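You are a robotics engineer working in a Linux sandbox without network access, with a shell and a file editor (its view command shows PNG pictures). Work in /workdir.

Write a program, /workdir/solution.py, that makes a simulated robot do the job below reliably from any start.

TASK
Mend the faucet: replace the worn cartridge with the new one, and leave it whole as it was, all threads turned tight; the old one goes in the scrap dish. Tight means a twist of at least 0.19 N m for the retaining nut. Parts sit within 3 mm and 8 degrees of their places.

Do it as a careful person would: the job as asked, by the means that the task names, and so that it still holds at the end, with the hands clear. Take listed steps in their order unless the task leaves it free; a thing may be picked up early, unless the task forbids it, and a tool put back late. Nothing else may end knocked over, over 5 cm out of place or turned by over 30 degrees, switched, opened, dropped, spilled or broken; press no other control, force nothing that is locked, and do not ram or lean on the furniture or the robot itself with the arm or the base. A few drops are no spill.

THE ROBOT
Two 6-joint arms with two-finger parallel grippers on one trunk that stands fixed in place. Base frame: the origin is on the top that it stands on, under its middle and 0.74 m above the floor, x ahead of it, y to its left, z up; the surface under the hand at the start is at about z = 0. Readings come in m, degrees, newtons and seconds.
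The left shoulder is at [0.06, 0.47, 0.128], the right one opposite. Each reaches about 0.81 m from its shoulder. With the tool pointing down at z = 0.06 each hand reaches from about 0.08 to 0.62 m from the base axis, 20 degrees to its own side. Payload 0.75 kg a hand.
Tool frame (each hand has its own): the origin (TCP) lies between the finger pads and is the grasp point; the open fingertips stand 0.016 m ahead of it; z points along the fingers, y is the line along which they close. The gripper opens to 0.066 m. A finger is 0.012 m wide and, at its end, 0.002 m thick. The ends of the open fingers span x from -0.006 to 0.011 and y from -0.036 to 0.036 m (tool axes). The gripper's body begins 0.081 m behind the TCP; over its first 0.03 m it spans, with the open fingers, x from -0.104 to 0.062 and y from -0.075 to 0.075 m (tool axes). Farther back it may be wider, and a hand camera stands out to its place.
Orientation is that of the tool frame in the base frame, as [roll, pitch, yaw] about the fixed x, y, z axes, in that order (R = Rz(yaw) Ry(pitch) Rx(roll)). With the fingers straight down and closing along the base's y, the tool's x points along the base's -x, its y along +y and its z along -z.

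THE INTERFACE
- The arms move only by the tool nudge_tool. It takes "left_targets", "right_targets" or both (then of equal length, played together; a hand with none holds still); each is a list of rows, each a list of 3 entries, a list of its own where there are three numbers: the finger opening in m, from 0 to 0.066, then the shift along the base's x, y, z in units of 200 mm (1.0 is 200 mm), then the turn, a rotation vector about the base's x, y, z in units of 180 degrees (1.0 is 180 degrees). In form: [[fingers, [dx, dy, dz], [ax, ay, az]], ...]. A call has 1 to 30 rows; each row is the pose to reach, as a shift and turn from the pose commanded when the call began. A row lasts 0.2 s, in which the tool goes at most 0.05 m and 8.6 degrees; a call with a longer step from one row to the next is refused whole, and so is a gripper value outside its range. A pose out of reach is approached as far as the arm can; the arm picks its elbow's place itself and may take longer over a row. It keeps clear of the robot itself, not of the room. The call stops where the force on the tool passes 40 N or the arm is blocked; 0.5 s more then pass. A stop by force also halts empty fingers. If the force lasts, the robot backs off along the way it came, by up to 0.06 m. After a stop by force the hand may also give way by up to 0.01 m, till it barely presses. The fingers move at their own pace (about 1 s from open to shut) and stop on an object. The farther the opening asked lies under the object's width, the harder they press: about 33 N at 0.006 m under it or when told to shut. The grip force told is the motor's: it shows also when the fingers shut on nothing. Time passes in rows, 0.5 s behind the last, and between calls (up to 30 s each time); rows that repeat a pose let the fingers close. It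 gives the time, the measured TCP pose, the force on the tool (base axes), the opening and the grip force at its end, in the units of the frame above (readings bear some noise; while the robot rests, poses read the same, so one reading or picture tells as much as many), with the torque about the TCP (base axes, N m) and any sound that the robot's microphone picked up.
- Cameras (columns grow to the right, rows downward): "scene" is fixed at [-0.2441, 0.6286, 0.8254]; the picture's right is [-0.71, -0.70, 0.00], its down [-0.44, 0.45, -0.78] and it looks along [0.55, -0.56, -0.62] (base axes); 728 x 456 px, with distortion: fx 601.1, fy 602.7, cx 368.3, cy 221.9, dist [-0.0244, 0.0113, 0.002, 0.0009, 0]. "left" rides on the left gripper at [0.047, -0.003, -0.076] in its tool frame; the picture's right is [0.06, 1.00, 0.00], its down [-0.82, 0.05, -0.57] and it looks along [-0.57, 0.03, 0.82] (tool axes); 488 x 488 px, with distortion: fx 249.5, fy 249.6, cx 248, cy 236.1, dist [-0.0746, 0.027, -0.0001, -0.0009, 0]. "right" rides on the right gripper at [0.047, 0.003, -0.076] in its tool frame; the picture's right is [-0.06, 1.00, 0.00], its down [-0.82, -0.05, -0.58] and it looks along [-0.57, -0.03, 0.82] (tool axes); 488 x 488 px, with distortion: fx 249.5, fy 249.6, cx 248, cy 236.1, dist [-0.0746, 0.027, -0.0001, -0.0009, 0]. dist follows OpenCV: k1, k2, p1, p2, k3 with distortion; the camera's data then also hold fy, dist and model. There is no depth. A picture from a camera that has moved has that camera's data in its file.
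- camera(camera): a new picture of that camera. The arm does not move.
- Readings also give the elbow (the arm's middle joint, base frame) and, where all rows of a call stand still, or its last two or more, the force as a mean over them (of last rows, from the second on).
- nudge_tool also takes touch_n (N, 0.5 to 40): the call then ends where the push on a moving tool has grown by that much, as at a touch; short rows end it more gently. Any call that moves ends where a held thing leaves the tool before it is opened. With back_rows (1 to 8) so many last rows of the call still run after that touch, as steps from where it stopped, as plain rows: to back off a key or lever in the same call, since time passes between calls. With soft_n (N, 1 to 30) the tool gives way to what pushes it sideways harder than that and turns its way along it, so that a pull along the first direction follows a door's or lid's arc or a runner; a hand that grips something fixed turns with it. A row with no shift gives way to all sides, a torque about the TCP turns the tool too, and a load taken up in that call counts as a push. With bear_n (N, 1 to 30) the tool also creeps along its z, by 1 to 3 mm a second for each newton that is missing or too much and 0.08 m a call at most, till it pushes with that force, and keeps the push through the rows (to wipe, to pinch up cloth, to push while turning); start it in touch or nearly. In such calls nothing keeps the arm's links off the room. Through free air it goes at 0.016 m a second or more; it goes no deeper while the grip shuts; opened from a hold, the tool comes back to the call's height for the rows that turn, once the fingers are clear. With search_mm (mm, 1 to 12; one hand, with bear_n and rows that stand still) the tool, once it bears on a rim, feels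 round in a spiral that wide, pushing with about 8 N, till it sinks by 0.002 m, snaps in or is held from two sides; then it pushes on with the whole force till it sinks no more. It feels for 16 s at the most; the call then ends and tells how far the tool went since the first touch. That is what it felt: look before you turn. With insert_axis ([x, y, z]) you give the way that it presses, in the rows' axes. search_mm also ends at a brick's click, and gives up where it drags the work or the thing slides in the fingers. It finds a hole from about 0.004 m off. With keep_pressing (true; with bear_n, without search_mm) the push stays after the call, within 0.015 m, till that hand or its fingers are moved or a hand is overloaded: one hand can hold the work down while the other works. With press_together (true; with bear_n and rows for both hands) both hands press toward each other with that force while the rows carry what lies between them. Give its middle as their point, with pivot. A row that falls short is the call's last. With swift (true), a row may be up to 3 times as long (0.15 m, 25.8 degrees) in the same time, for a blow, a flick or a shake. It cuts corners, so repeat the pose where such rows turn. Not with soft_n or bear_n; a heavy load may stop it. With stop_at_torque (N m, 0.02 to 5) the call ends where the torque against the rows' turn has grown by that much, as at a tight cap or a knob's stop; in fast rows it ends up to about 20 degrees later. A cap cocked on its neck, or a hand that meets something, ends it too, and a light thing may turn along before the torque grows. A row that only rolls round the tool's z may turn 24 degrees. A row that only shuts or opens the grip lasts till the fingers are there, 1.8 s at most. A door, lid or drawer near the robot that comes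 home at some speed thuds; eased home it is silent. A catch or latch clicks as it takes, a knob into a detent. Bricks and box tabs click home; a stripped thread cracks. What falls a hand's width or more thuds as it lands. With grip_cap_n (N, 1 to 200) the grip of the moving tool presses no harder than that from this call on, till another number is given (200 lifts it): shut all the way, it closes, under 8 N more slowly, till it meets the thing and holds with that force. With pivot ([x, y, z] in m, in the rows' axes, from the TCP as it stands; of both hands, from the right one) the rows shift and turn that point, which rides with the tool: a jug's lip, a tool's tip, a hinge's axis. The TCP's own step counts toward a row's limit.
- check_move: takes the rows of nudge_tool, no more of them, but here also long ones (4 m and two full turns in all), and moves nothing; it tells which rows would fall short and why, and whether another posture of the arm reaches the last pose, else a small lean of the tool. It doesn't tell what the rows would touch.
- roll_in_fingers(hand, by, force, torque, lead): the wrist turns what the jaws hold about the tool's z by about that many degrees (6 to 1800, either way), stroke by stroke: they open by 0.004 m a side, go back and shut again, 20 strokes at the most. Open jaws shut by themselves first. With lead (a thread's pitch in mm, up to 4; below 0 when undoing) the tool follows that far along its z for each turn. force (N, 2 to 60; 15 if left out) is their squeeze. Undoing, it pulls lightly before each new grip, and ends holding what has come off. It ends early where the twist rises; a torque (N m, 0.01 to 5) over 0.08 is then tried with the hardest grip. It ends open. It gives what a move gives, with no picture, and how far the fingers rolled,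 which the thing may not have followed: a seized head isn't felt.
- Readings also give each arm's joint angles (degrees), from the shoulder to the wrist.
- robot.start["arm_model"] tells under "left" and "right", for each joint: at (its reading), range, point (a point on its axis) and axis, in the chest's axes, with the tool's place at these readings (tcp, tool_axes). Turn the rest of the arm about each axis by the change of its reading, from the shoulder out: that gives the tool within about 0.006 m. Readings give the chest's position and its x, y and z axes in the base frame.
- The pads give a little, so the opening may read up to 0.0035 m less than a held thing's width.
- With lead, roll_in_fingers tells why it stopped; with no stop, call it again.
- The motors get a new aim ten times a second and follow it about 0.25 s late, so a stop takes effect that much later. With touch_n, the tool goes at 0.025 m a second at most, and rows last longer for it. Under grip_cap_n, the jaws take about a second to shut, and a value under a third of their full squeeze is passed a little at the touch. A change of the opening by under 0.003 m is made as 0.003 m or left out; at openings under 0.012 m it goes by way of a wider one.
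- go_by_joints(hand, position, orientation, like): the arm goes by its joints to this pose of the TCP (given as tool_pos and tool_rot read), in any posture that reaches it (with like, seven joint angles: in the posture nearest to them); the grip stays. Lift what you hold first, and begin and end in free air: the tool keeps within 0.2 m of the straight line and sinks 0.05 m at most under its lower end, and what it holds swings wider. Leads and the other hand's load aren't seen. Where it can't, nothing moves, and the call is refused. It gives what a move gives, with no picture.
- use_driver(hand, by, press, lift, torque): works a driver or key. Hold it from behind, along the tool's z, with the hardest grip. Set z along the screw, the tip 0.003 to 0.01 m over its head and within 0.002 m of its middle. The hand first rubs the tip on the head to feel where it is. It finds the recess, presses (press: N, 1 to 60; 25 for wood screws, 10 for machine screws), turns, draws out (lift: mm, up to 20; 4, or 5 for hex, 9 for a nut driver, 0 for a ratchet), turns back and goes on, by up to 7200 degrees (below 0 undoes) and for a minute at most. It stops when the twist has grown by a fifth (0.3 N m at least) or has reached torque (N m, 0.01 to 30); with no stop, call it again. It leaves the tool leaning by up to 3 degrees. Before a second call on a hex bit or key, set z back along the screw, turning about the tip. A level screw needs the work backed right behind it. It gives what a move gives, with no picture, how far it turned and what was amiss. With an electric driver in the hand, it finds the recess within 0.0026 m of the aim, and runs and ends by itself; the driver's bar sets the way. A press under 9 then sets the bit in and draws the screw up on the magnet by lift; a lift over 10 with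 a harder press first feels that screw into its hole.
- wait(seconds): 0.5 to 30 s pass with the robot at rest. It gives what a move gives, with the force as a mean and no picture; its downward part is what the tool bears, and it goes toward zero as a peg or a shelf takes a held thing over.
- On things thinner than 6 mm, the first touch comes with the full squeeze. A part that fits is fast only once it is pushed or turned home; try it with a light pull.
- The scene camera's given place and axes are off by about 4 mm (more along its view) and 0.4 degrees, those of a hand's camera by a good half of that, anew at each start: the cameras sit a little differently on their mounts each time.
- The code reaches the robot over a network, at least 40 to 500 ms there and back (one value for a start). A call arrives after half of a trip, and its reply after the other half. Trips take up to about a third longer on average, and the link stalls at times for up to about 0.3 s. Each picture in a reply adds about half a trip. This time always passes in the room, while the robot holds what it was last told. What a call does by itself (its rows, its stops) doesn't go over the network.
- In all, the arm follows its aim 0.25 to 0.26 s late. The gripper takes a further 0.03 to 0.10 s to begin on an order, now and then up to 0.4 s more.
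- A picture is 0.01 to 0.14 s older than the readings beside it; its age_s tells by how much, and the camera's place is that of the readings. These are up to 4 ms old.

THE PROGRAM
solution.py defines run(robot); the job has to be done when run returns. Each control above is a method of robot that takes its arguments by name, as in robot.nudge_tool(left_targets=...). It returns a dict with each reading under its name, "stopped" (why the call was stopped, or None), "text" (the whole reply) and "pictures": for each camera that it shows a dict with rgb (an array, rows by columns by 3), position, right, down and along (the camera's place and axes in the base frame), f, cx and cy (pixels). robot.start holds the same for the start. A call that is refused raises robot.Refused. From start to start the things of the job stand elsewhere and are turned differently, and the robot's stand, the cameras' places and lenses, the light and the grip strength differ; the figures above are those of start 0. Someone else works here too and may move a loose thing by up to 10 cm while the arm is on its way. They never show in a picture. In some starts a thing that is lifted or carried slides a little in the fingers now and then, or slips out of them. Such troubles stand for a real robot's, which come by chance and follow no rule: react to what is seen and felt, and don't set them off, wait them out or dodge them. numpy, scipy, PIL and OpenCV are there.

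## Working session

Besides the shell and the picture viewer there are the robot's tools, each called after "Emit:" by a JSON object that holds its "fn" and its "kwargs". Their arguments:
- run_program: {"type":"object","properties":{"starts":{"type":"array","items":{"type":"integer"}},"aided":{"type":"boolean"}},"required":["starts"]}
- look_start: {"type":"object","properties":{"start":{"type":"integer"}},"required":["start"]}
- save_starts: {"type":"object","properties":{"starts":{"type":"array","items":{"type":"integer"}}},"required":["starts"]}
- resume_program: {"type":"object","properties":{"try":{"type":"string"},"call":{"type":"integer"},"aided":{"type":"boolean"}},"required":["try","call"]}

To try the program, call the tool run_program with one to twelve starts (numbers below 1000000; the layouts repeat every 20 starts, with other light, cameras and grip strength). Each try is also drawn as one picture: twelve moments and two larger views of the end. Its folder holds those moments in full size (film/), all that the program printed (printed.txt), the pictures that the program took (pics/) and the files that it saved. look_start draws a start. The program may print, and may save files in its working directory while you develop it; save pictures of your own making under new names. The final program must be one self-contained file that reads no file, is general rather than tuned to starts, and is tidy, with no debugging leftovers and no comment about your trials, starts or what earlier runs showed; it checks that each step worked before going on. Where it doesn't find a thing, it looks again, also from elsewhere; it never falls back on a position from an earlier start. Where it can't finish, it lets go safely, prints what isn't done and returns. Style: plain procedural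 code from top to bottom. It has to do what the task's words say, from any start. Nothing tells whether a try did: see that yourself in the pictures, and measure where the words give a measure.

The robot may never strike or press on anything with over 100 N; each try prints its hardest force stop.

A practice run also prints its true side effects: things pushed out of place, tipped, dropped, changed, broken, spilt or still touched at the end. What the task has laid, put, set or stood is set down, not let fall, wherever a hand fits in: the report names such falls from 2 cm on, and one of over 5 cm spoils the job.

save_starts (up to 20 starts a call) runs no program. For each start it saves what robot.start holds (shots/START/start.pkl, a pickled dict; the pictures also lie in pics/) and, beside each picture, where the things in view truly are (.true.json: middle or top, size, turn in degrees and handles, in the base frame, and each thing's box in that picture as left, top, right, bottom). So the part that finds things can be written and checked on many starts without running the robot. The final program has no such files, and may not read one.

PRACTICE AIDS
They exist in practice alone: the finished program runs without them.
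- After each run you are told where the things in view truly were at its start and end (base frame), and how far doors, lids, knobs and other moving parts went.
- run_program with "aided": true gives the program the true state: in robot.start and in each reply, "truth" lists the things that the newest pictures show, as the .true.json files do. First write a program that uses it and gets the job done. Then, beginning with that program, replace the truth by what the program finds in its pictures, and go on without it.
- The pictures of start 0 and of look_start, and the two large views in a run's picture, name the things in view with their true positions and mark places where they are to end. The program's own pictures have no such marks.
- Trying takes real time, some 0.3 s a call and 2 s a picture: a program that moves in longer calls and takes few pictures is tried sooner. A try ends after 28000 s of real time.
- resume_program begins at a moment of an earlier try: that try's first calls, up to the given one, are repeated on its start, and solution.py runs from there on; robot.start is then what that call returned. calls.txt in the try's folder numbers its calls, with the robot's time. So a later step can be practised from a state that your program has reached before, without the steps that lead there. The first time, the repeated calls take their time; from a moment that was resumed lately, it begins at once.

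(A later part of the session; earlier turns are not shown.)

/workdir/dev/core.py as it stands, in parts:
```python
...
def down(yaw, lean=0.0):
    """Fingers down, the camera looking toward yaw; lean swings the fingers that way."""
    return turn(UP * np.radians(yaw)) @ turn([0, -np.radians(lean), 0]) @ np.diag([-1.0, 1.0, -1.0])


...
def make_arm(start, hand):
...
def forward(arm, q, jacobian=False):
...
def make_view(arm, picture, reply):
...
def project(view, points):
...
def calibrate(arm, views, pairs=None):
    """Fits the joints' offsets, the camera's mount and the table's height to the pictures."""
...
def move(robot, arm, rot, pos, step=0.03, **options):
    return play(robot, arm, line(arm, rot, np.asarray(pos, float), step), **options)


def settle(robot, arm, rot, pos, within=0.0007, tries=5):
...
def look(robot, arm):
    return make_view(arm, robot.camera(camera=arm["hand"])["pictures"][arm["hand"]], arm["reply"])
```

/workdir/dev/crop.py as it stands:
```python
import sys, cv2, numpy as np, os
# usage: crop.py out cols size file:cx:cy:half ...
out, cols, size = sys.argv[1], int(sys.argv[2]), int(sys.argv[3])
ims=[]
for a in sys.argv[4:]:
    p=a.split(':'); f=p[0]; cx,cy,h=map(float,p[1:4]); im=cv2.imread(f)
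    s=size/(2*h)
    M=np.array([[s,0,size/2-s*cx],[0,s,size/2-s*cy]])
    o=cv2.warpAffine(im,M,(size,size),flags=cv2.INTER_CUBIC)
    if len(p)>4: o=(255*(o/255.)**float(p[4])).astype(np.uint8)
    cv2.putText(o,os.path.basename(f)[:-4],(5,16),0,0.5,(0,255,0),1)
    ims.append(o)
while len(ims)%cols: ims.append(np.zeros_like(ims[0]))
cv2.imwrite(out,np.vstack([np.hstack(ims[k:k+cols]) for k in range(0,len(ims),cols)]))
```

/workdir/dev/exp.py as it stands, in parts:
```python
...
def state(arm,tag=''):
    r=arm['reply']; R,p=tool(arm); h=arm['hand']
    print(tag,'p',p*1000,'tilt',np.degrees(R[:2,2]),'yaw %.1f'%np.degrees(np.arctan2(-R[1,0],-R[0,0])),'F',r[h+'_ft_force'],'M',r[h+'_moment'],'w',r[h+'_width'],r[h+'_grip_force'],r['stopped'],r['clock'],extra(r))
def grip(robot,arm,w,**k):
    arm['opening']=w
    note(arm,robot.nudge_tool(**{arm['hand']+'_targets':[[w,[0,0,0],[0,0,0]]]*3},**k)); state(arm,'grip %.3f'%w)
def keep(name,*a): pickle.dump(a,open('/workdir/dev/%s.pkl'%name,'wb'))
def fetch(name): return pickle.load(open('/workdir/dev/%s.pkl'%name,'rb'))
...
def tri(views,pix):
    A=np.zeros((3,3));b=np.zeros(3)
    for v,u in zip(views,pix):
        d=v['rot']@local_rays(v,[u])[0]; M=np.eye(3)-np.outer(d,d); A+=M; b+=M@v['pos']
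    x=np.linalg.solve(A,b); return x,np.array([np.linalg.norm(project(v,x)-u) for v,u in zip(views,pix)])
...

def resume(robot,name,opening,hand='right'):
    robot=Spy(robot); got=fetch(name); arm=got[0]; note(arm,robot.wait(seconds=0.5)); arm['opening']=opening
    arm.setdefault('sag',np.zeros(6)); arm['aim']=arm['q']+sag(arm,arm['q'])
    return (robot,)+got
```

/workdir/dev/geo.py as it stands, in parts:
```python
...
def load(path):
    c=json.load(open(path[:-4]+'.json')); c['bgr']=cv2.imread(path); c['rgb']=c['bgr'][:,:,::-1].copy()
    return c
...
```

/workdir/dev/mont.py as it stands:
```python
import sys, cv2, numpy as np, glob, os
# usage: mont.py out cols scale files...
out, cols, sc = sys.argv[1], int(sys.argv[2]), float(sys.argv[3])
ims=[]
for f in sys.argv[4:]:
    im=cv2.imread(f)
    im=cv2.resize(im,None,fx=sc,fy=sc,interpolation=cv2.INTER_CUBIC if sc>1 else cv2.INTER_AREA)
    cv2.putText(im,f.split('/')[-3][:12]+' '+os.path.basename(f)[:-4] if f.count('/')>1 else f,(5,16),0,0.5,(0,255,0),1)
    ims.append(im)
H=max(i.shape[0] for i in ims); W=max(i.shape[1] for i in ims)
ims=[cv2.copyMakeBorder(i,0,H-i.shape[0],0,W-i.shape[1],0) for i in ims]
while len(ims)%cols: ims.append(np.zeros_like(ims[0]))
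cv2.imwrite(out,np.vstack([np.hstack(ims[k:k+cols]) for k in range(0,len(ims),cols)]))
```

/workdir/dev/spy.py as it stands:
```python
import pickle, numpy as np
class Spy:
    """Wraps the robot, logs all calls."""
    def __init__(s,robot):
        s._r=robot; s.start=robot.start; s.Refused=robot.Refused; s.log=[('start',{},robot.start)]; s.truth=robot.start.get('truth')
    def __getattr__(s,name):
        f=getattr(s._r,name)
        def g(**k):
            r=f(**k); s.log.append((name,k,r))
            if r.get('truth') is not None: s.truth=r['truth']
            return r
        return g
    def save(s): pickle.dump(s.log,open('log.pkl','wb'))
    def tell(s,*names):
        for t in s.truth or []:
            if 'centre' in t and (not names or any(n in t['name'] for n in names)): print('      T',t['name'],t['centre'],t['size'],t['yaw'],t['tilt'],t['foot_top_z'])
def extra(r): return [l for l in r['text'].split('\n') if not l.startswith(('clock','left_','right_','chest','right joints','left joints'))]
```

View /workdir/v/a.png

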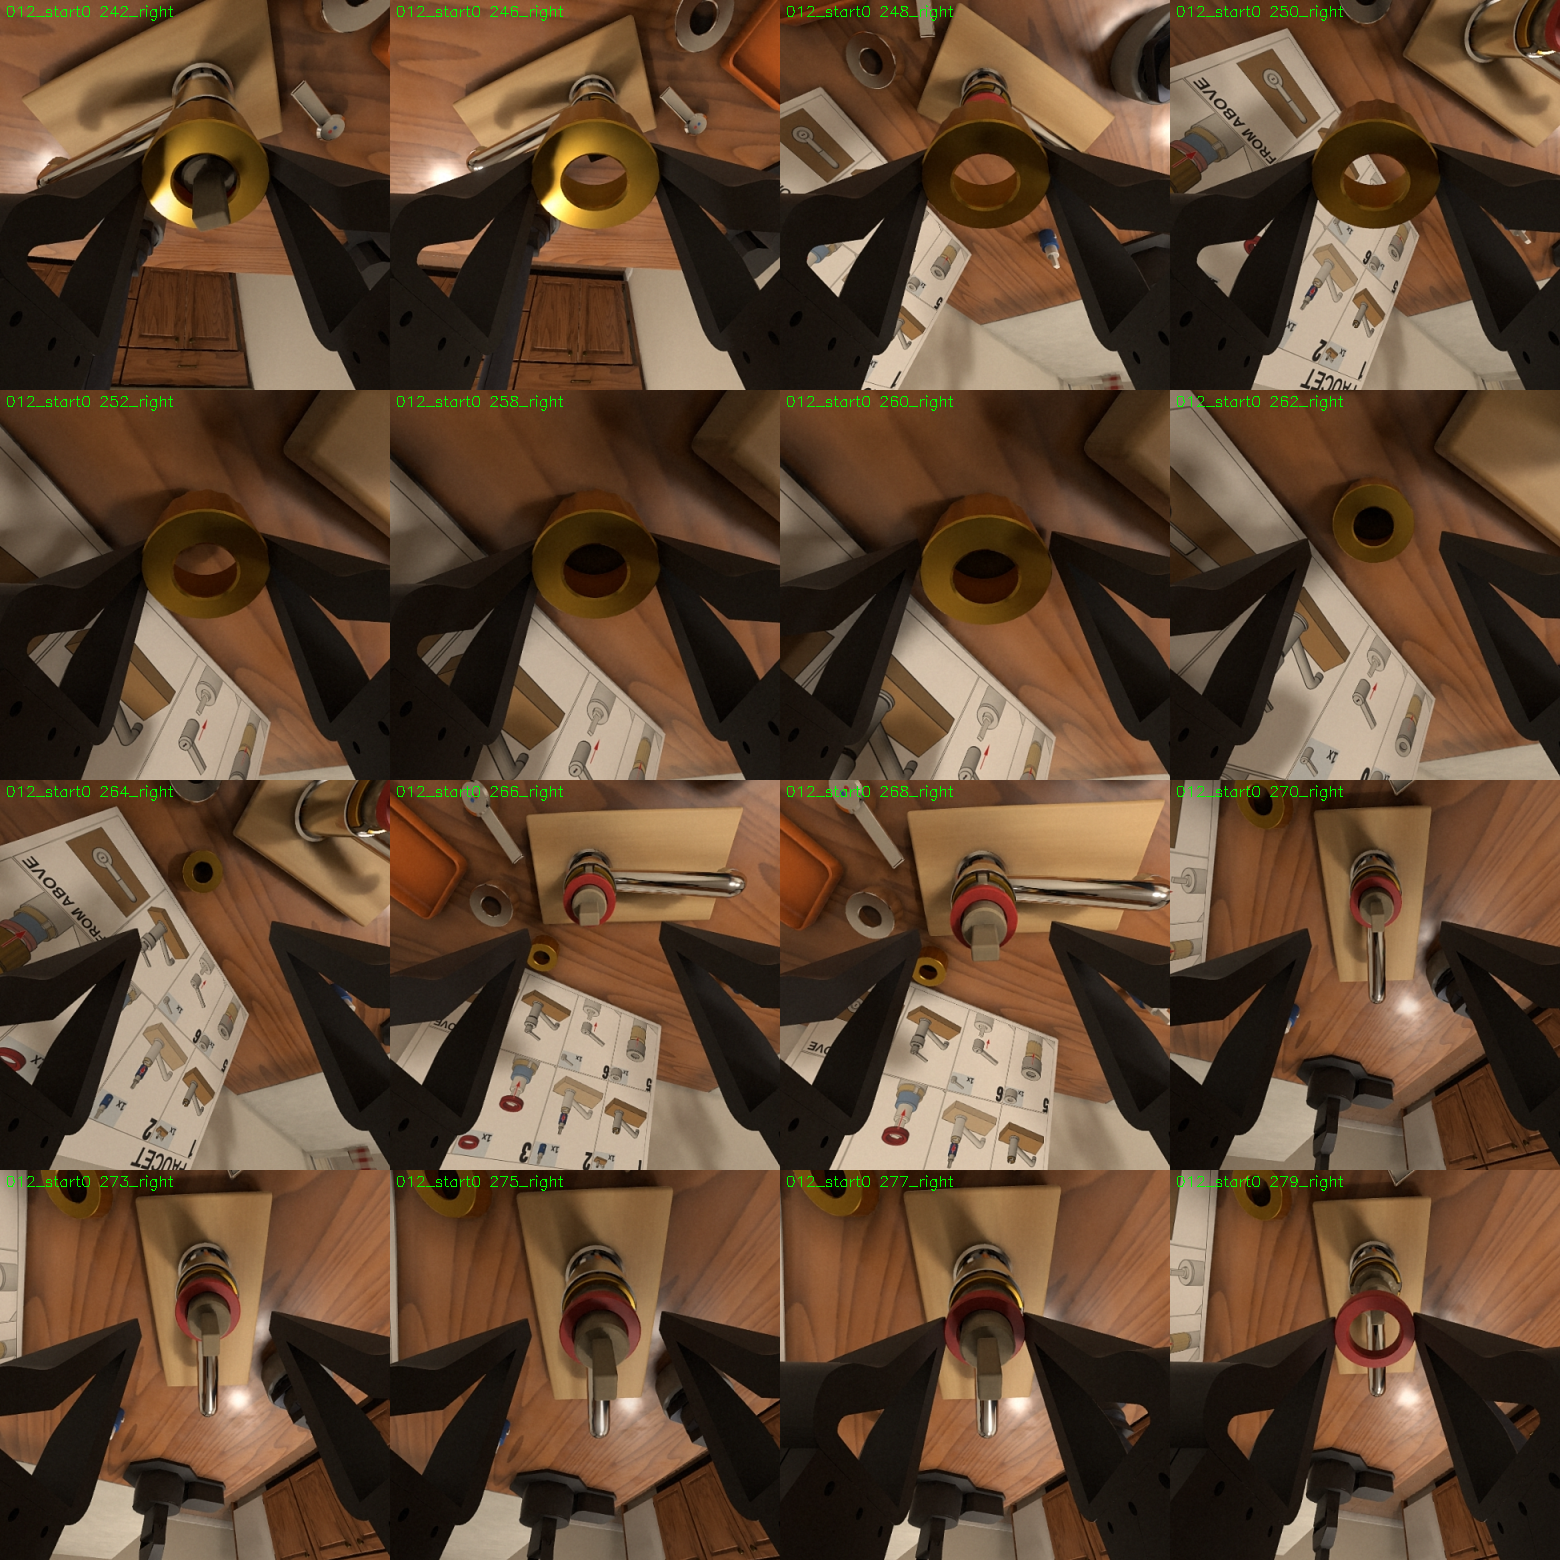

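```bash
cd /workdir; tail -1 runs/012_start0/calls.txt; cat > solution.py <<'E'
import sys; sys.path.insert(0,'/workdir/dev')
from exp import *
def run(robot):
    robot,arm,c,yaw,V=resume(robot,'s0',0.0)
    P=np.array([0.15,-0.19,0])
    move(robot,arm,down(60),P+[0,0,0.23]); state(arm,'over'); look(robot,arm)
    move(robot,arm,down(60),P+[0,0,0.04]); state(arm,'low'); robot.tell('ring')
    for z in (0.025,0.02,0.016):
        move(robot,arm,down(60),P+[0,0,z],step=0.004,free=False); state(arm,'down %.3f'%z)
    look(robot,arm); robot.tell('ring')
    grip(robot,arm,0.06,grip_cap_n=200); 
    move(robot,arm,down(60),P+[0,0,0.08],step=0.01); state(arm,'up'); look(robot,arm); robot.tell('ring')
    move(robot,arm,down(60),P+[0,0,0.23]); state(arm,'up')
    for y in (29,74,119):
        move(robot,arm,down(y),c+[0,0,0.19]); state(arm,'over'); look(robot,arm)
    z=0.166
    move(robot,arm,down(119),c+[0,0,z],step=0.005); print(settle(robot,arm,down(119),c+[0,0,z])); state(arm,'cart'); look(robot,arm)
    grip(robot,arm,0.0); look(robot,arm); robot.tell('worn')
    for z in (0.17,0.175,0.18,0.19,0.2,0.22):
        move(robot,arm,down(119),c+[0,0,z],step=0.003,free=False); state(arm,'up'); 
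    look(robot,arm); robot.tell('worn','body')
    P=np.array([0.307,-0.315,0])
    move(robot,arm,down(60),P+[0,0,0.22]); state(arm,'over'); look(robot,arm)
    move(robot,arm,down(60),P+[0,0,0.08]); state(arm,'low'); 
    for z in (0.07,0.066,0.062):
        move(robot,arm,down(60),P+[0,0,z],step=0.004,free=False); state(arm,'down %.3f'%z)
    grip(robot,arm,0.05); 
    move(robot,arm,down(60),P+[0,0,0.12],step=0.01); state(arm,'up'); look(robot,arm); robot.tell('worn')
    move(robot,arm,down(60),P+[0,0,0.22]); arm['opening']=0.066
    for y in (29,74,119):
        move(robot,arm,down(y),c+[0,0,0.19]); state(arm,'over'); look(robot,arm)
        move(robot,arm,down(y,-20),c+[0,0,0.165]); state(arm,'over'); look(robot,arm)
    move(robot,arm,down(60),P+[0,0,0.22])
    robot.save()
E
```

```text
232 397.0 s camera
```

Emit:
{"fn": "resume_program", "kwargs": {"try": "012_start0", "call": 232, "aided": true}}

```text
start 0: the program ran to its end; ended at 487 s after 54 calls; force stops 3, the hardest at 40 N; side effects: none; picture: runs/013_start0/film.png
truly, at the start (base frame, m): faucet body middle [0.183, -0.034, 0.065], turned -61.0 degrees; new cartridge middle [0.241, 0.24, 0.042], turned -70.0 degrees; chrome shroud middle [0.207, -0.078, 0.143], turned -61.0 degrees; faucet handle middle [0.193, -0.053, 0.189], turned -61.0 degrees; scrap dish top [0.297, -0.31, 0.004], turned -111.0 degrees; scrap dish middle [0.297, -0.31, 0.014], turned -111.0 degrees
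truly, at the end (base frame, m): faucet body middle [0.182, -0.035, 0.065], turned -61.0 degrees; new cartridge middle [0.241, 0.24, 0.042], turned -70.0 degrees; pressure ring middle [0.143, -0.176, 0.004], turned -130.0 degrees; chrome shroud middle [0.302, -0.183, 0.017], turned -129.0 degrees; retaining nut middle [0.35, -0.093, 0.017], turned -18.0 degrees; faucet handle middle [0.207, -0.202, 0.019], turned -120.0 degrees; worn cartridge middle [0.301, -0.308, 0.046], turned -129.0 degrees; scrap dish top [0.297, -0.31, 0.004], turned -111.0 degrees; scrap dish middle [0.297, -0.31, 0.014], turned -111.0 degrees; faucet leaflet middle [0.505, -0.005, 0.133], turned -93.0 degrees
e 448.2 ['stops so far: 3, the hardest at 40 N']
      T faucet body [0.182, -0.035, 0.065] [0.24, 0.13, 0.129] -61.0 0 [0.0, 0.129]
      T worn cartridge [0.208, -0.077, 0.2] [0.035, 0.042, 0.084] -64.0 1 [0.158, 0.243]
over p [ 307.37 -314.8   219.72] tilt [ 0.31 -0.38] yaw 59.9 F [6.7, 4.6, 0.9] M [0.14, -0.09, 0.1] w 0.0226 32.4 None 451.9 ['stops so far: 3, the hardest at 40 N']
low p [ 306.07 -315.04   80.71] tilt [0.08 0.01] yaw 60.2 F [0.1, 1.8, 2.9] M [-0.07, 0.03, -0.05] w 0.0226 33.2 None 454.6 ['stops so far: 3, the hardest at 40 N']
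down 0.070 p [ 305.86 -315.27   70.04] tilt [-0.14 -0.03] yaw 59.8 F [0.0, 0.4, 2.5] M [-0.06, 0.1, 0.12] w 0.0226 33.1 None 456.2 ['stops so far: 3, the hardest at 40 N']
down 0.066 p [ 306.21 -315.5    66.01] tilt [-0.16 -0.02] yaw 60.0 F [0.6, 2.8, 2.8] M [-0.08, 0.03, -0.11] w 0.0226 32.8 None 457.5 ['stops so far: 3, the hardest at 40 N']
down 0.062 p [ 306.6  -315.31   64.75] tilt [0.2 0. ] yaw 59.9 F [0.0, -0.6, 10.1] M [-0.08, 0.34, 0.16] w 0.0226 32.3 None 458.9 ['stops so far: 3, the hardest at 40 N']
grip 0.050 p [ 306.68 -315.17   61.51] tilt [-0.01 -0.09] yaw 59.9 F [2.1, 1.5, 2.7] M [-0.12, 0.1, 0.02] w 0.0496 0.1 None 460.9 ['stops so far: 3, the hardest at 40 N']
up p [ 306.46 -315.52  119.95] tilt [0.08 0.03] yaw 59.8 F [-0.1, 0.2, -5.1] M [0.08, -0.04, -0.13] w 0.0496 0.1 None 463.1 ['stops so far: 3, the hardest at 40 N']
      T worn cartridge [0.301, -0.308, 0.046] [0.035, 0.042, 0.084] -129.0 0 [0.004, 0.088]
over p [218.89 -83.94 190.69] tilt [ 0.62 -0.18] yaw 29.1 F [-2.8, -9.9, -3.6] M [0.05, -0.11, 0.13] w 0.0656 0.0 None 468.6 ['stops so far: 3, the hardest at 40 N']
over p [219.07 -82.27 166.28] tilt [-16.53  -9.41] yaw 28.7 F [-6.1, -10.7, -3.3] M [0.0, -0.1, -0.12] w 0.0656 0.0 None 471.1 ['stops so far: 3, the hardest at 40 N']
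over p [217.87 -82.1  188.09] tilt [-0.33 -0.11] yaw 73.8 F [5.4, 10.4, 3.1] M [-0.05, 0.07, -0.11] w 0.0656 0.2 None 474.4 ['stops so far: 3, the hardest at 40 N']
over p [218.84 -82.36 166.25] tilt [ -5.57 -18.61] yaw 73.8 F [-3.7, -12.0, -3.9] M [0.07, 0.06, 0.07] w 0.0656 0.0 None 476.8 ['stops so far: 3, the hardest at 40 N']
over p [217.46 -83.13 188.13] tilt [-0.68 -0.02] yaw 118.8 F [3.0, 11.7, 2.7] M [-0.06, -0.03, -0.09] w 0.0656 0.1 None 480.1 ['stops so far: 3, the hardest at 40 N']
over p [217.08 -82.36 166.33] tilt [  8.95 -16.86] yaw 119.3 F [-2.2, -11.1, -3.1] M [0.1, 0.13, 0.09] w 0.0656 0.1 None 482.7 ['stops so far: 3, the hardest at 40 N']
```

```bash
cd /workdir; head -28 runs/013_start0/printed.txt | cut -c1-330; python3 dev/mont.py v/a.png 4 0.8 $(ls runs/013_start0/pics/*right.png | tail -16)
```

```text
over p [ 152.52 -189.12  229.3 ] tilt [ 0.04 -0.15] yaw 59.9 F [2.8, 6.1, 2.7] M [-0.06, 0.04, 0.08] w 0.0376 14.7 None 401.7 []
low p [ 152.02 -183.74   49.  ] tilt [0.8  1.86] yaw 59.8 F [-3.7, -12.4, 19.2] M [2.8, -1.46, -0.19] w 0.0376 14.7 None 404.8 []
      T pressure ring [0.144, -0.18, 0.035] [0.039, 0.039, 0.008] -130.0 2 [0.031, 0.04]
down 0.025 p [ 154.22 -177.81   45.85] tilt [1.54 4.11] yaw 59.8 F [0.5, -0.2, 0.3] M [0.65, -0.33, 0.0] w 0.0376 14.9 stopped in row 7 (right hand): the force on the tool passed its limit at 40 N (the readings are from after the stop); the commanded pose is now the measured one 407.2 ['stops so far: 1, the hardest at 40 N', 'st
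down 0.020 p [ 153.66 -177.59   42.2 ] tilt [1.43 4.53] yaw 59.9 F [-0.2, -1.3, 1.0] M [1.32, -0.55, -0.13] w 0.0376 14.6 stopped in row 8 (right hand): the force on the tool passed its limit at 40 N (the readings are from after the stop); the commanded pose is now the measured one 410.1 ['stops so far: 2, the hardest at 40 N', 
down 0.016 p [ 154.3  -176.27   40.36] tilt [1.93 5.15] yaw 59.9 F [-0.7, -0.6, 0.5] M [1.13, -0.51, -0.06] w 0.0376 14.3 stopped in row 8 (right hand): the force on the tool passed its limit at 40 N (the readings are from after the stop); the commanded pose is now the measured one 412.6 ['stops so far: 3, the hardest at 40 N', 
      T pressure ring [0.146, -0.172, 0.027] [0.039, 0.039, 0.008] -130.0 5 [0.02, 0.033]
grip 0.060 p [ 154.2  -176.36   40.36] tilt [1.93 5.15] yaw 59.9 F [-0.5, -0.6, 0.8] M [0.41, -0.17, -0.02] w 0.0596 0.1 None 415.2 ['stops so far: 3, the hardest at 40 N']
up p [ 150.23 -190.19   79.44] tilt [-0.19 -0.21] yaw 60.2 F [-0.8, 0.1, -4.8] M [0.05, -0.09, -0.07] w 0.0596 0.0 None 417.2 ['stops so far: 3, the hardest at 40 N']
      T pressure ring [0.143, -0.176, 0.004] [0.039, 0.039, 0.008] -130.0 0 [0.0, 0.008]
up p [ 150.12 -189.45  228.09] tilt [-0.04 -0.07] yaw 59.8 F [0.6, -0.1, -5.0] M [0.08, 0.01, 0.02] w 0.0596 0.1 None 420.1 ['stops so far: 3, the hardest at 40 N']
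over p [217.59 -82.63 189.52] tilt [ 0.26 -0.34] yaw 29.1 F [-4.2, -9.0, -3.8] M [0.06, -0.09, 0.11] w 0.0596 0.0 None 422.1 ['stops so far: 3, the hardest at 40 N']
over p [217.27 -81.3  188.35] tilt [-0.52 -0.05] yaw 73.9 F [1.7, 7.8, 0.5] M [-0.16, -0.04, -0.09] w 0.0596 0.1 None 425.3 ['stops so far: 3, the hardest at 40 N']
over p [217.47 -82.8  189.59] tilt [-0.41 -0.11] yaw 118.8 F [3.0, 7.5, 0.9] M [-0.04, 0.08, -0.15] w 0.0596 0.0 None 428.4 ['stops so far: 3, the hardest at 40 N']
True
cart p [217.21 -83.13 165.26] tilt [-0.48 -0.23] yaw 118.8 F [0.6, 1.3, 0.5] M [-0.09, 0.06, 0.12] w 0.0596 0.2 None 433.8 ['stops so far: 3, the hardest at 40 N']
grip 0.000 p [216.72 -83.51 165.59] tilt [-0.39 -0.4 ] yaw 118.8 F [0.0, 2.9, 0.3] M [-0.06, 0.17, 0.03] w 0.0226 33.3 None 436.7 ['stops so far: 3, the hardest at 40 N']
      T worn cartridge [0.207, -0.079, 0.147] [0.035, 0.042, 0.084] -64.0 1 [0.105, 0.19]
up p [216.82 -83.22 167.29] tilt [-0.39 -0.43] yaw 119.2 F [0.4, 2.2, -5.1] M [-0.02, 0.13, -0.13] w 0.0226 33.0 None 438.8 ['stops so far: 3, the hardest at 40 N']
up p [216.74 -83.63 173.  ] tilt [-0.34 -0.29] yaw 119.1 F [2.1, 3.4, -4.2] M [-0.14, 0.13, 0.13] w 0.0226 33.3 None 440.4 ['stops so far: 3, the hardest at 40 N']
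up p [216.75 -83.74 177.21] tilt [-0.34 -0.29] yaw 119.0 F [0.2, -0.3, -6.9] M [0.09, 0.06, 0.14] w 0.0226 32.9 None 442.0 ['stops so far: 3, the hardest at 40 N']
up p [217.37 -82.58 188.61] tilt [-0.28 -0.16] yaw 119.0 F [-0.8, -1.6, -6.8] M [0.11, 0.01, -0.04] w 0.0226 32.9 None 444.0 ['stops so far: 3, the hardest at 40 N']
up p [217.58 -82.6  199.03] tilt [-0.23 -0.26] yaw 119.0 F [-0.1, -0.7, -5.6] M [0.12, 0.04, 0.05] w 0.0226 32.5 None 445.8 ['stops so far: 3, the hardest at 40 N']
up p [217.47 -82.33 218.13] tilt [-0.19 -0.13] yaw 119.0 F [-0.1, 0.2, -5.9] M [0.11, 0.0, 0.01] w 0.0226 33.1 None 448.2 ['stops so far: 3, the hardest at 40 N']
      T faucet body [0.182, -0.035, 0.065] [0.24, 0.13, 0.129] -61.0 0 [0.0, 0.129]
      T worn cartridge [0.208, -0.077, 0.2] [0.035, 0.042, 0.084] -64.0 1 [0.158, 0.243]
over p [ 307.37 -314.8   219.72] tilt [ 0.31 -0.38] yaw 59.9 F [6.7, 4.6, 0.9] M [0.14, -0.09, 0.1] w 0.0226 32.4 None 451.9 ['stops so far: 3, the hardest at 40 N']
low p [ 306.07 -315.04   80.71] tilt [0.08 0.01] yaw 60.2 F [0.1, 1.8, 2.9] M [-0.07, 0.03, -0.05] w 0.0226 33.2 None 454.6 ['stops so far: 3, the hardest at 40 N']
```

View /workdir/v/a.png

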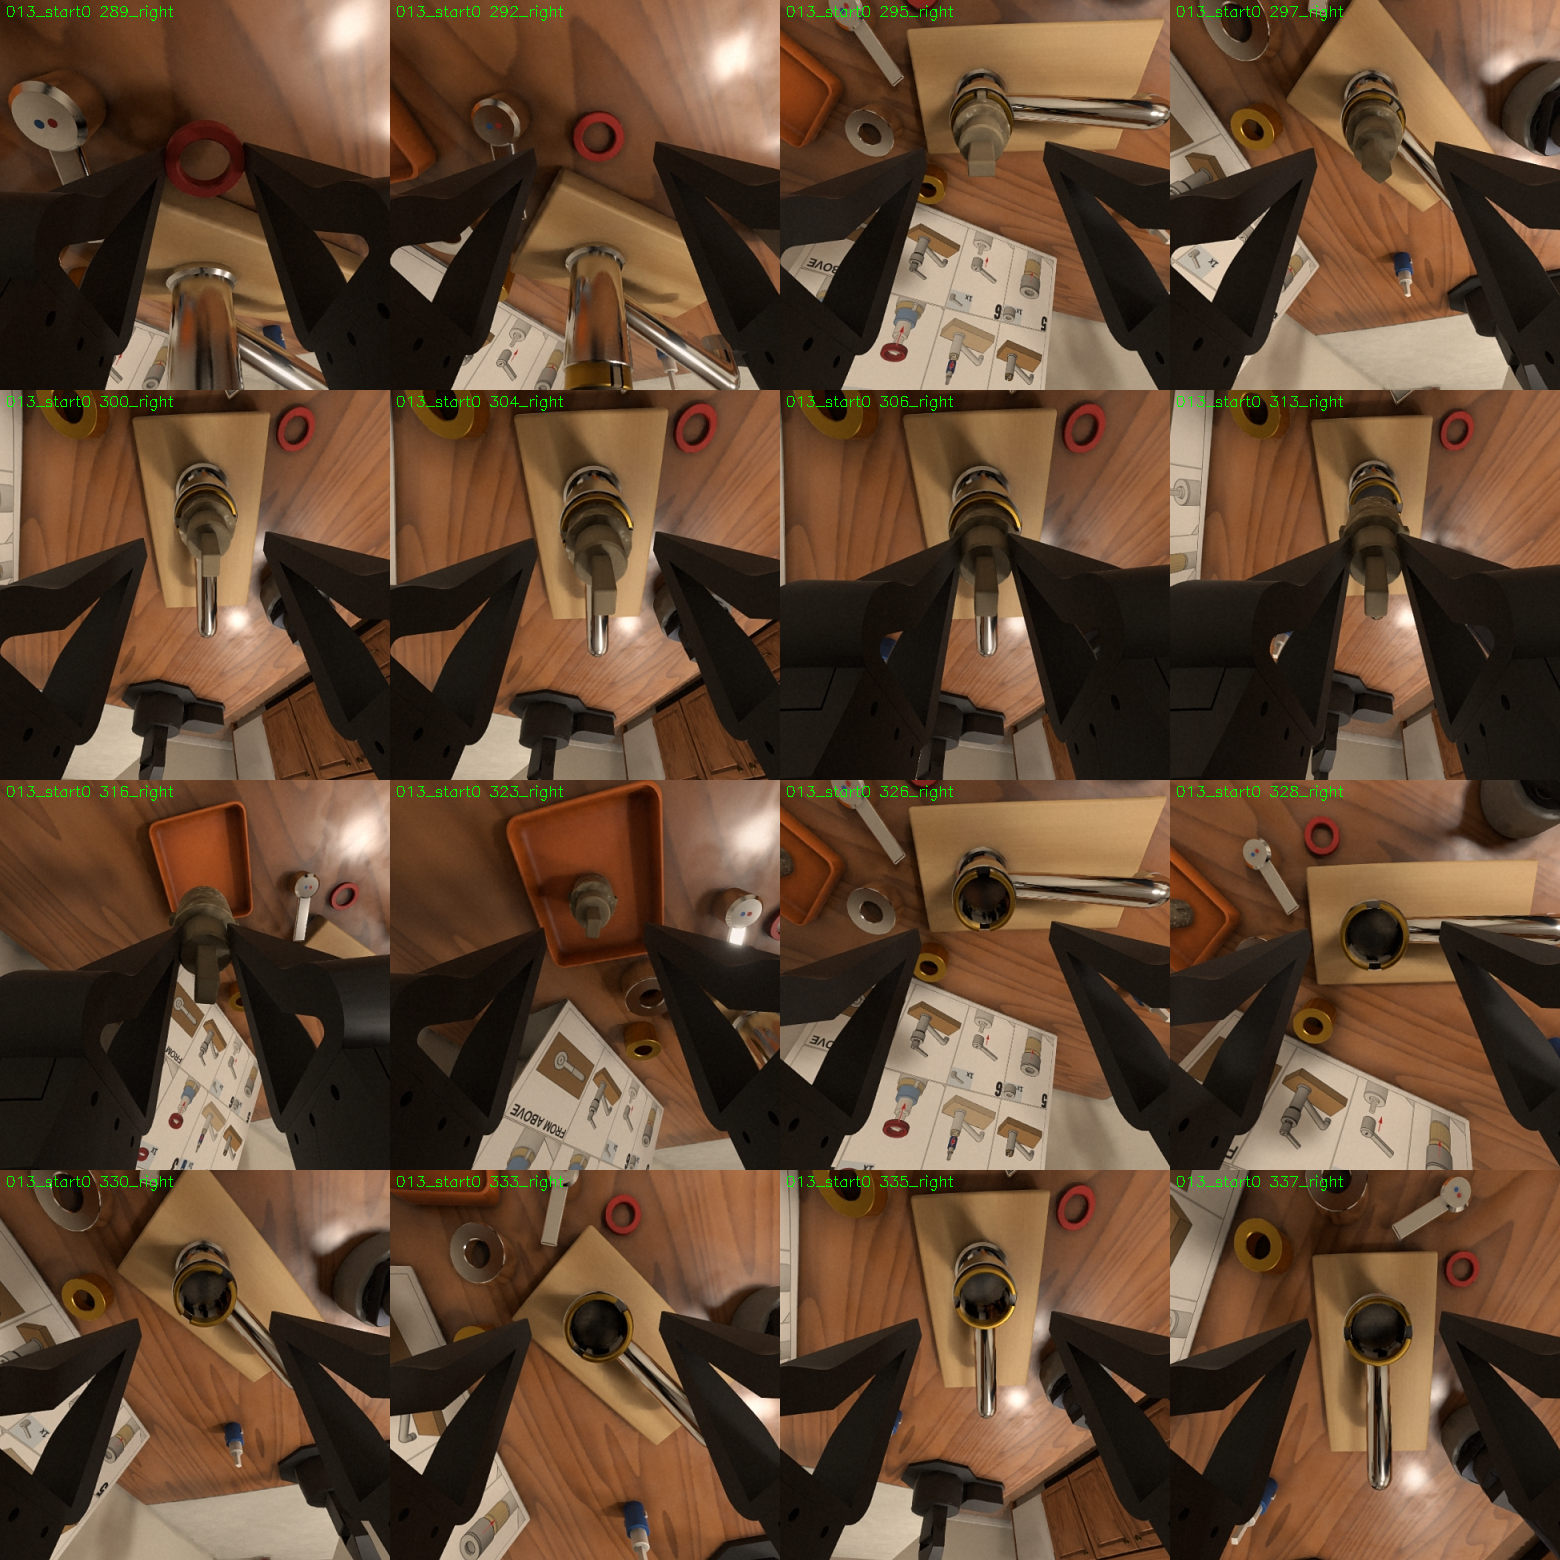

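```bash
cd /workdir; P=runs/013_start0/pics; python3 dev/crop.py v/a.png 3 480 $P/328_right.png:245:195:60:0.6 $P/333_right.png:260:195:60:0.6 $P/337_right.png:260:195:60:0.6 $P/295_right.png:255:145:70:0.6 $P/313_right.png:255:170:80:0.6 $P/326_right.png:255:145:60:0.6 $P/297_right.png:292:340:35:0.7 $P/333_right.png:310:445:45:0.7 $P/323_right.png:255:155:55:0.6
```

```text
(no output)
```

View /workdir/v/a.png

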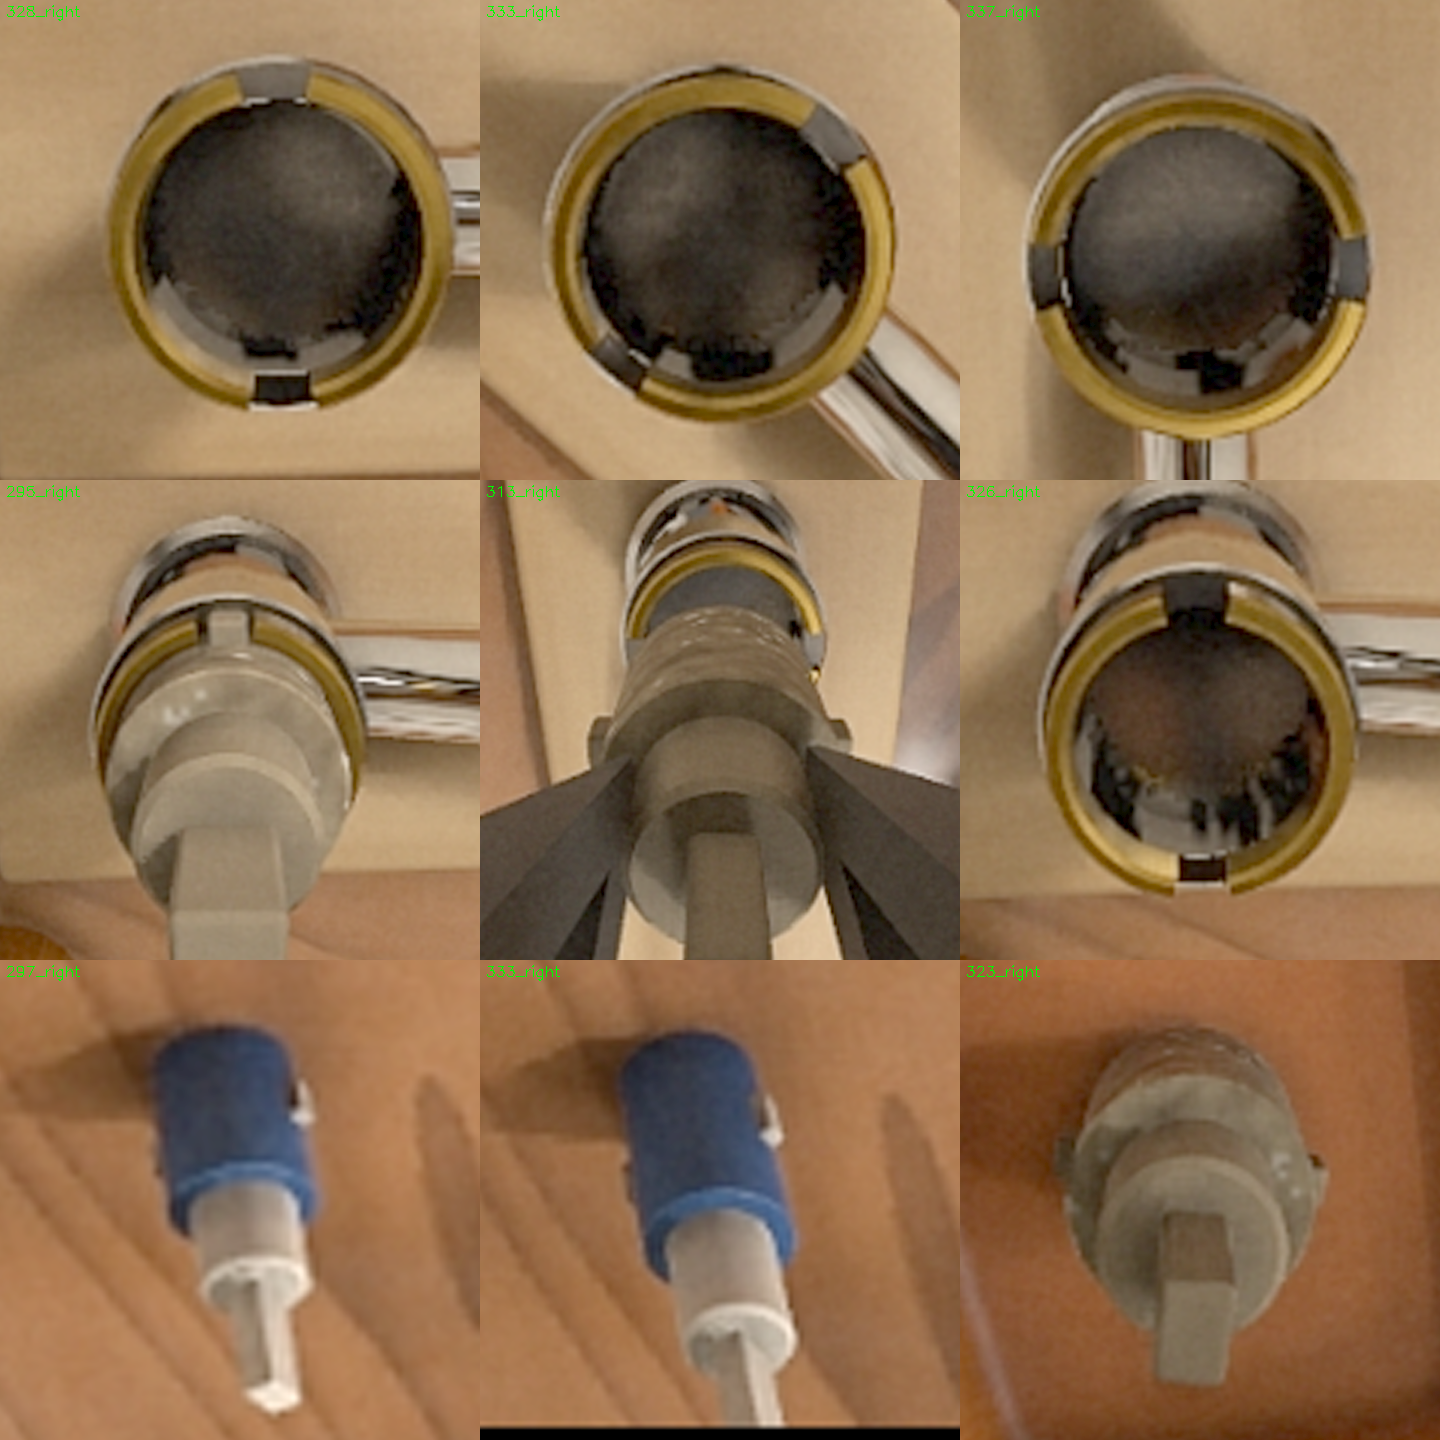

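```bash
cd /workdir; cat dev/tcal.py | head -20; cat > dev/ortho.py <<'E'
import sys,glob,pickle; sys.path.insert(0,'/workdir/dev')
from exp import *
def views_of(run,arm):
    log=pickle.load(open(glob.glob('/workdir/runs/%s*/log.pkl'%run)[0],'rb')); out=[]; last=None
    for name,k,r in log:
        if arm['hand']+'_joint angles' in r: last=r
        if name=='camera' and k['camera']==arm['hand']:
            v=make_view(arm,r['pictures'][arm['hand']],last); v['truth']=r.get('truth'); v['tool']=forward(arm,v['q']+arm['offset']); out.append(v)
    return out
def plan(view,c,z,half=0.04,px=0.0002,rot=np.eye(3)):
    g=np.arange(-half,half,px)+px/2; X,Y=np.meshgrid(g,-g)
    P=np.stack([X,Y,0*X],-1)@rot.T+[c[0],c[1],z]
    uv=project(view,P).astype(np.float32)
    return cv2.remap(view['rgb'],uv[...,0],uv[...,1],cv2.INTER_CUBIC)
def gam(im,g=0.6): return (255*(im/255.)**g).astype(np.uint8)
def sheet(ims,cols,out='/workdir/v/a.png'):
    ims=list(ims)
    while len(ims)%cols: ims.append(np.zeros_like(ims[0]))
    cv2.imwrite(out,np.vstack([np.hstack(ims[k:k+cols]) for k in range(0,len(ims),cols)])[...,::-1])
def ringscore(views,c,r,z):
    a=np.linspace(0,2*np.pi,90,endpoint=False); d=np.c_[np.cos(a),np.sin(a),0*a]; s=0
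    for v in views:
        im=v.setdefault('f32',np.sqrt(v['rgb'].astype(np.float32)))
        S=[]
        for e in (-0.0003,0.0003):
            uv=project(v,d*(r+e)+[c[0],c[1],z]).astype(np.float32)
            S.append(cv2.remap(im,uv[None,:,0],uv[None,:,1],cv2.INTER_CUBIC)[0])
        g=np.linalg.norm(S[1]-S[0],axis=1); s+=np.mean(g/(g+1.5))
    return s/len(views)
def fitring(views,c,r,z):
    from scipy.optimize import minimize
    best=None
    for k in range(12):
        x0=np.r_[c[:2],r,z]*1000+np.random.randn(4)*[0.6,0.6,0.4,1]*(k>0)
        o=minimize(lambda x:-ringscore(views,x[:2]/1000,x[2]/1000,x[3]/1000),x0,method='Nelder-Mead',options=dict(initial_simplex=x0+np.vstack([np.zeros(4),np.eye(4)*0.5]),xatol=0.02,fatol=1e-4))
        if best is None or o.fun<best.fun: best=o
    return best.x,-best.fun
E
cat > /tmp/a.py <<'E'
import sys; sys.path.insert(0,'/workdir/dev')
from ortho import *
arm,c,yaw,V=fetch('s0'); A=views_of('012',arm); B=views_of('013',arm); print(len(A),len(B),c)
S=B[-6:]
print('socket out',fitring(S,c,0.0215,0.130)); print('socket in',fitring(S,c,0.018,0.130))
print('ring out',fitring(A[8:13],c,0.0195,0.153)); print('ring in',fitring(A[8:13],c,0.0125,0.153))
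print('neck top',fitring(A[8:13]+B[3:7],c,0.0115,0.166)); print('body top',fitring(B[3:7],c,0.0175,0.146))
N=[A[6],A[7],A[8],A[9],B[3],B[4],B[-5],B[-3],B[-1]]
print('nut out',fitring(N,[0.360,-0.099],0.0255,0.034)); print('nut in',fitring(N,[0.360,-0.099],0.0135,0.034))
H=[A[2],A[1],A[8],A[9],B[3],B[-3],B[-6]]
print('shr out',fitring(H,[0.310,-0.190],0.0295,0.035)); print('shr in',fitring(H,[0.310,-0.190],0.0135,0.035))
Rr=[B[2],B[5],B[-5],B[-3],B[-1]]
print('ring out',fitring(Rr,[0.150,-0.179],0.0195,0.009)); print('ring in',fitring(Rr,[0.150,-0.179],0.0125,0.009))
sheet([gam(plan(v,cc,z)) for v,cc,z in [(S[1],c,.13),(S[4],c,.13),(A[12],c,.153),(A[12],c,.19),(A[6],[.36,-.099],.034),(B[-3],[.31,-.19],.035),(B[2],[.15,-.179],.009),(B[2],[.2,-.23],.029)]],4)
E
python3 /tmp/a.py
```

```text
import sys,pickle,time; sys.path.insert(0,'/workdir/dev')
from core import *
np.set_printoptions(precision=2,suppress=True,linewidth=200)
def logviews(run,h):
    log=pickle.load(open(f'/workdir/runs/{run}/log.pkl','rb')); arm=make_arm(log[0][2],h); V=[]
    for name,k,r in log:
        if 'clock' in r: last=r
        if name=='camera' and h in r['pictures']: V.append(make_view(arm,r['pictures'][h],last))
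    return arm,V
if __name__=='__main__':
  for run in sys.argv[1:]:
    arm,V=logviews(run,'right'); rng=np.random.default_rng(0)
    for k in range(7):
        idx=list(rng.choice(31,7,replace=False))+list(31+rng.choice(24,3,replace=False)) if k else range(0,56,2)
        t=time.time(); n=calibrate(arm,[V[i] for i in idx])
        print(n,np.degrees(arm['offset']),np.degrees(arm['mount'][:3]),arm['mount'][3:]*1000,round(arm['table']*1000,1),round(time.time()-t,1))
15 17 [ 0.22 -0.08  0.  ]
socket out (array([216.63, -84.17,  18.3 , 131.62]), np.float64(0.6300774216651917))
socket in (array([216.17, -84.14,  18.  , 129.06]), np.float64(0.6862163543701172))
ring out (array([216.57, -84.03,  19.6 , 152.91]), np.float64(0.5596117973327637))
ring in (array([216.64, -84.01,  13.65, 154.02]), np.float64(0.5380216836929321))
neck top (array([216.16, -84.22,  12.1 , 164.64]), np.float64(0.48208290338516235))
body top (array([215.81, -84.44,  17.49, 146.28]), np.float64(0.4803273379802704))
nut out (array([ 359.9 , -100.52,   25.6 ,   33.23]), np.float64(0.4723009467124939))
nut in (array([ 359.75, -100.54,   12.66,   32.95]), np.float64(0.6367546916007996))
shr out (array([ 310.15, -189.48,   29.59,   33.74]), np.float64(0.5436088442802429))
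shr in (array([ 310.74, -189.8 ,   13.55,   32.2 ]), np.float64(0.6215586066246033))
ring out (array([ 151.59, -179.9 ,   19.22,    8.47]), np.float64(0.4853096008300781))
ring in (array([ 151.75, -179.88,   12.48,    8.3 ]), np.float64(0.5625232458114624))
```

View /workdir/v/a.png

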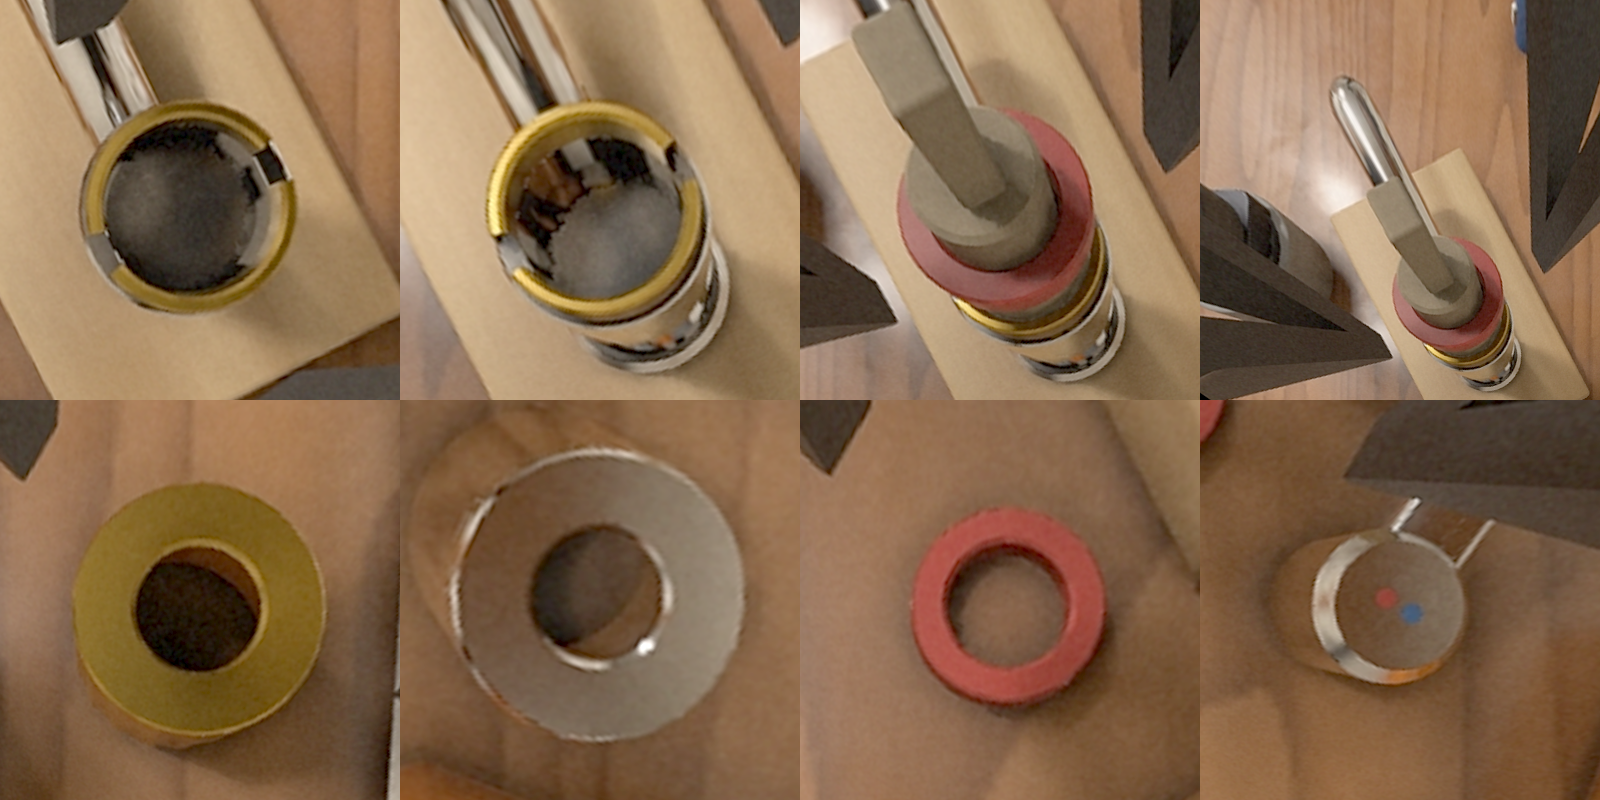

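```bash
cd /workdir; tail -1 runs/013_start0/calls.txt; cat > solution.py <<'E'
import sys; sys.path.insert(0,'/workdir/dev')
from ortho import *
def run(robot):
    s=pickle.load(open('/workdir/shots/0/start.pkl','rb')); arm=make_arm(s,'left'); keep('tmp',arm)
    robot,arm=resume(robot,'tmp',0.066)
    V=[]; g=np.array([0.245,0.24,0])
    for d,y,l in [([0.03,0.03,0.26],-20,0),([-0.03,0.03,0.2],-60,0),([0.03,0.05,0.16],-100,-10),([0.0,0,0.17],-20,15),([0,0.0,0.14],20,0),([0.05,0.05,0.22],-10,-15),([-0.02,0.03,0.14],-55,25),([0,0,0.12],-55,0)]:
        move(robot,arm,down(y,l),g+d); V.append(look(robot,arm))
    print(calibrate(arm,V),np.degrees(arm['offset']),arm['mount'],arm['table'])
    pix=[]
    for v in V:
        f=v['rgb'].astype(float); m=(f[...,2]>1.3*f[...,0]+10); yy,xx=np.nonzero(m); pix.append([np.median(xx),np.median(yy)])
    x,e=tri(V,pix); print(x*1000,e)
    f,s=fitring(V,x,0.012,0.06); print('neck',f,s); print('body',fitring(V,x,0.0175,0.042)); c=np.r_[f[:2]/1000,0]
    keep('l0',arm,c,V)
    R=down(-55,35); tip=c+[0,0,0.051]; p=tip-R@[0.0015,0,0.009]
    move(robot,arm,R,p-R[:,2]*0.05); move(robot,arm,R,p,step=0.008); print(settle(robot,arm,R,p,0.001)); state(arm,'at'); look(robot,arm)
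    grip(robot,arm,0); look(robot,arm); robot.tell('new')
    move(robot,arm,R,p+[0,0,0.16],step=0.015); state(arm,'up'); look(robot,arm); robot.tell('new')
    P=np.array([0.335,-0.01,0])+p-c
    move(robot,arm,R,P+[0,0,0.16]); state(arm,'over'); look(robot,arm); robot.tell('new')
    move(robot,arm,R,P+[0,0,0.012],step=0.015); state(arm,'low'); look(robot,arm); robot.tell('new')
    move(robot,arm,R,P+[0,0,-0.003],step=0.003,free=False); state(arm,'set'); look(robot,arm); robot.tell('new')
    grip(robot,arm,0.06)
    move(robot,arm,R,P-R[:,2]*0.08,step=0.01); state(arm,'back'); look(robot,arm); robot.tell('new')
    move(robot,arm,down(-20),[0.3,0.4,0.27])
    robot.save()
E
sed -i "s/def resume(robot,name,opening,hand='right')/def resume(robot,name,opening)/" dev/exp.py; sed -i "s/'left joints'))/'left joints','stops so far'))/" dev/spy.py
```

```text
286 486.6 s nudge_tool
```

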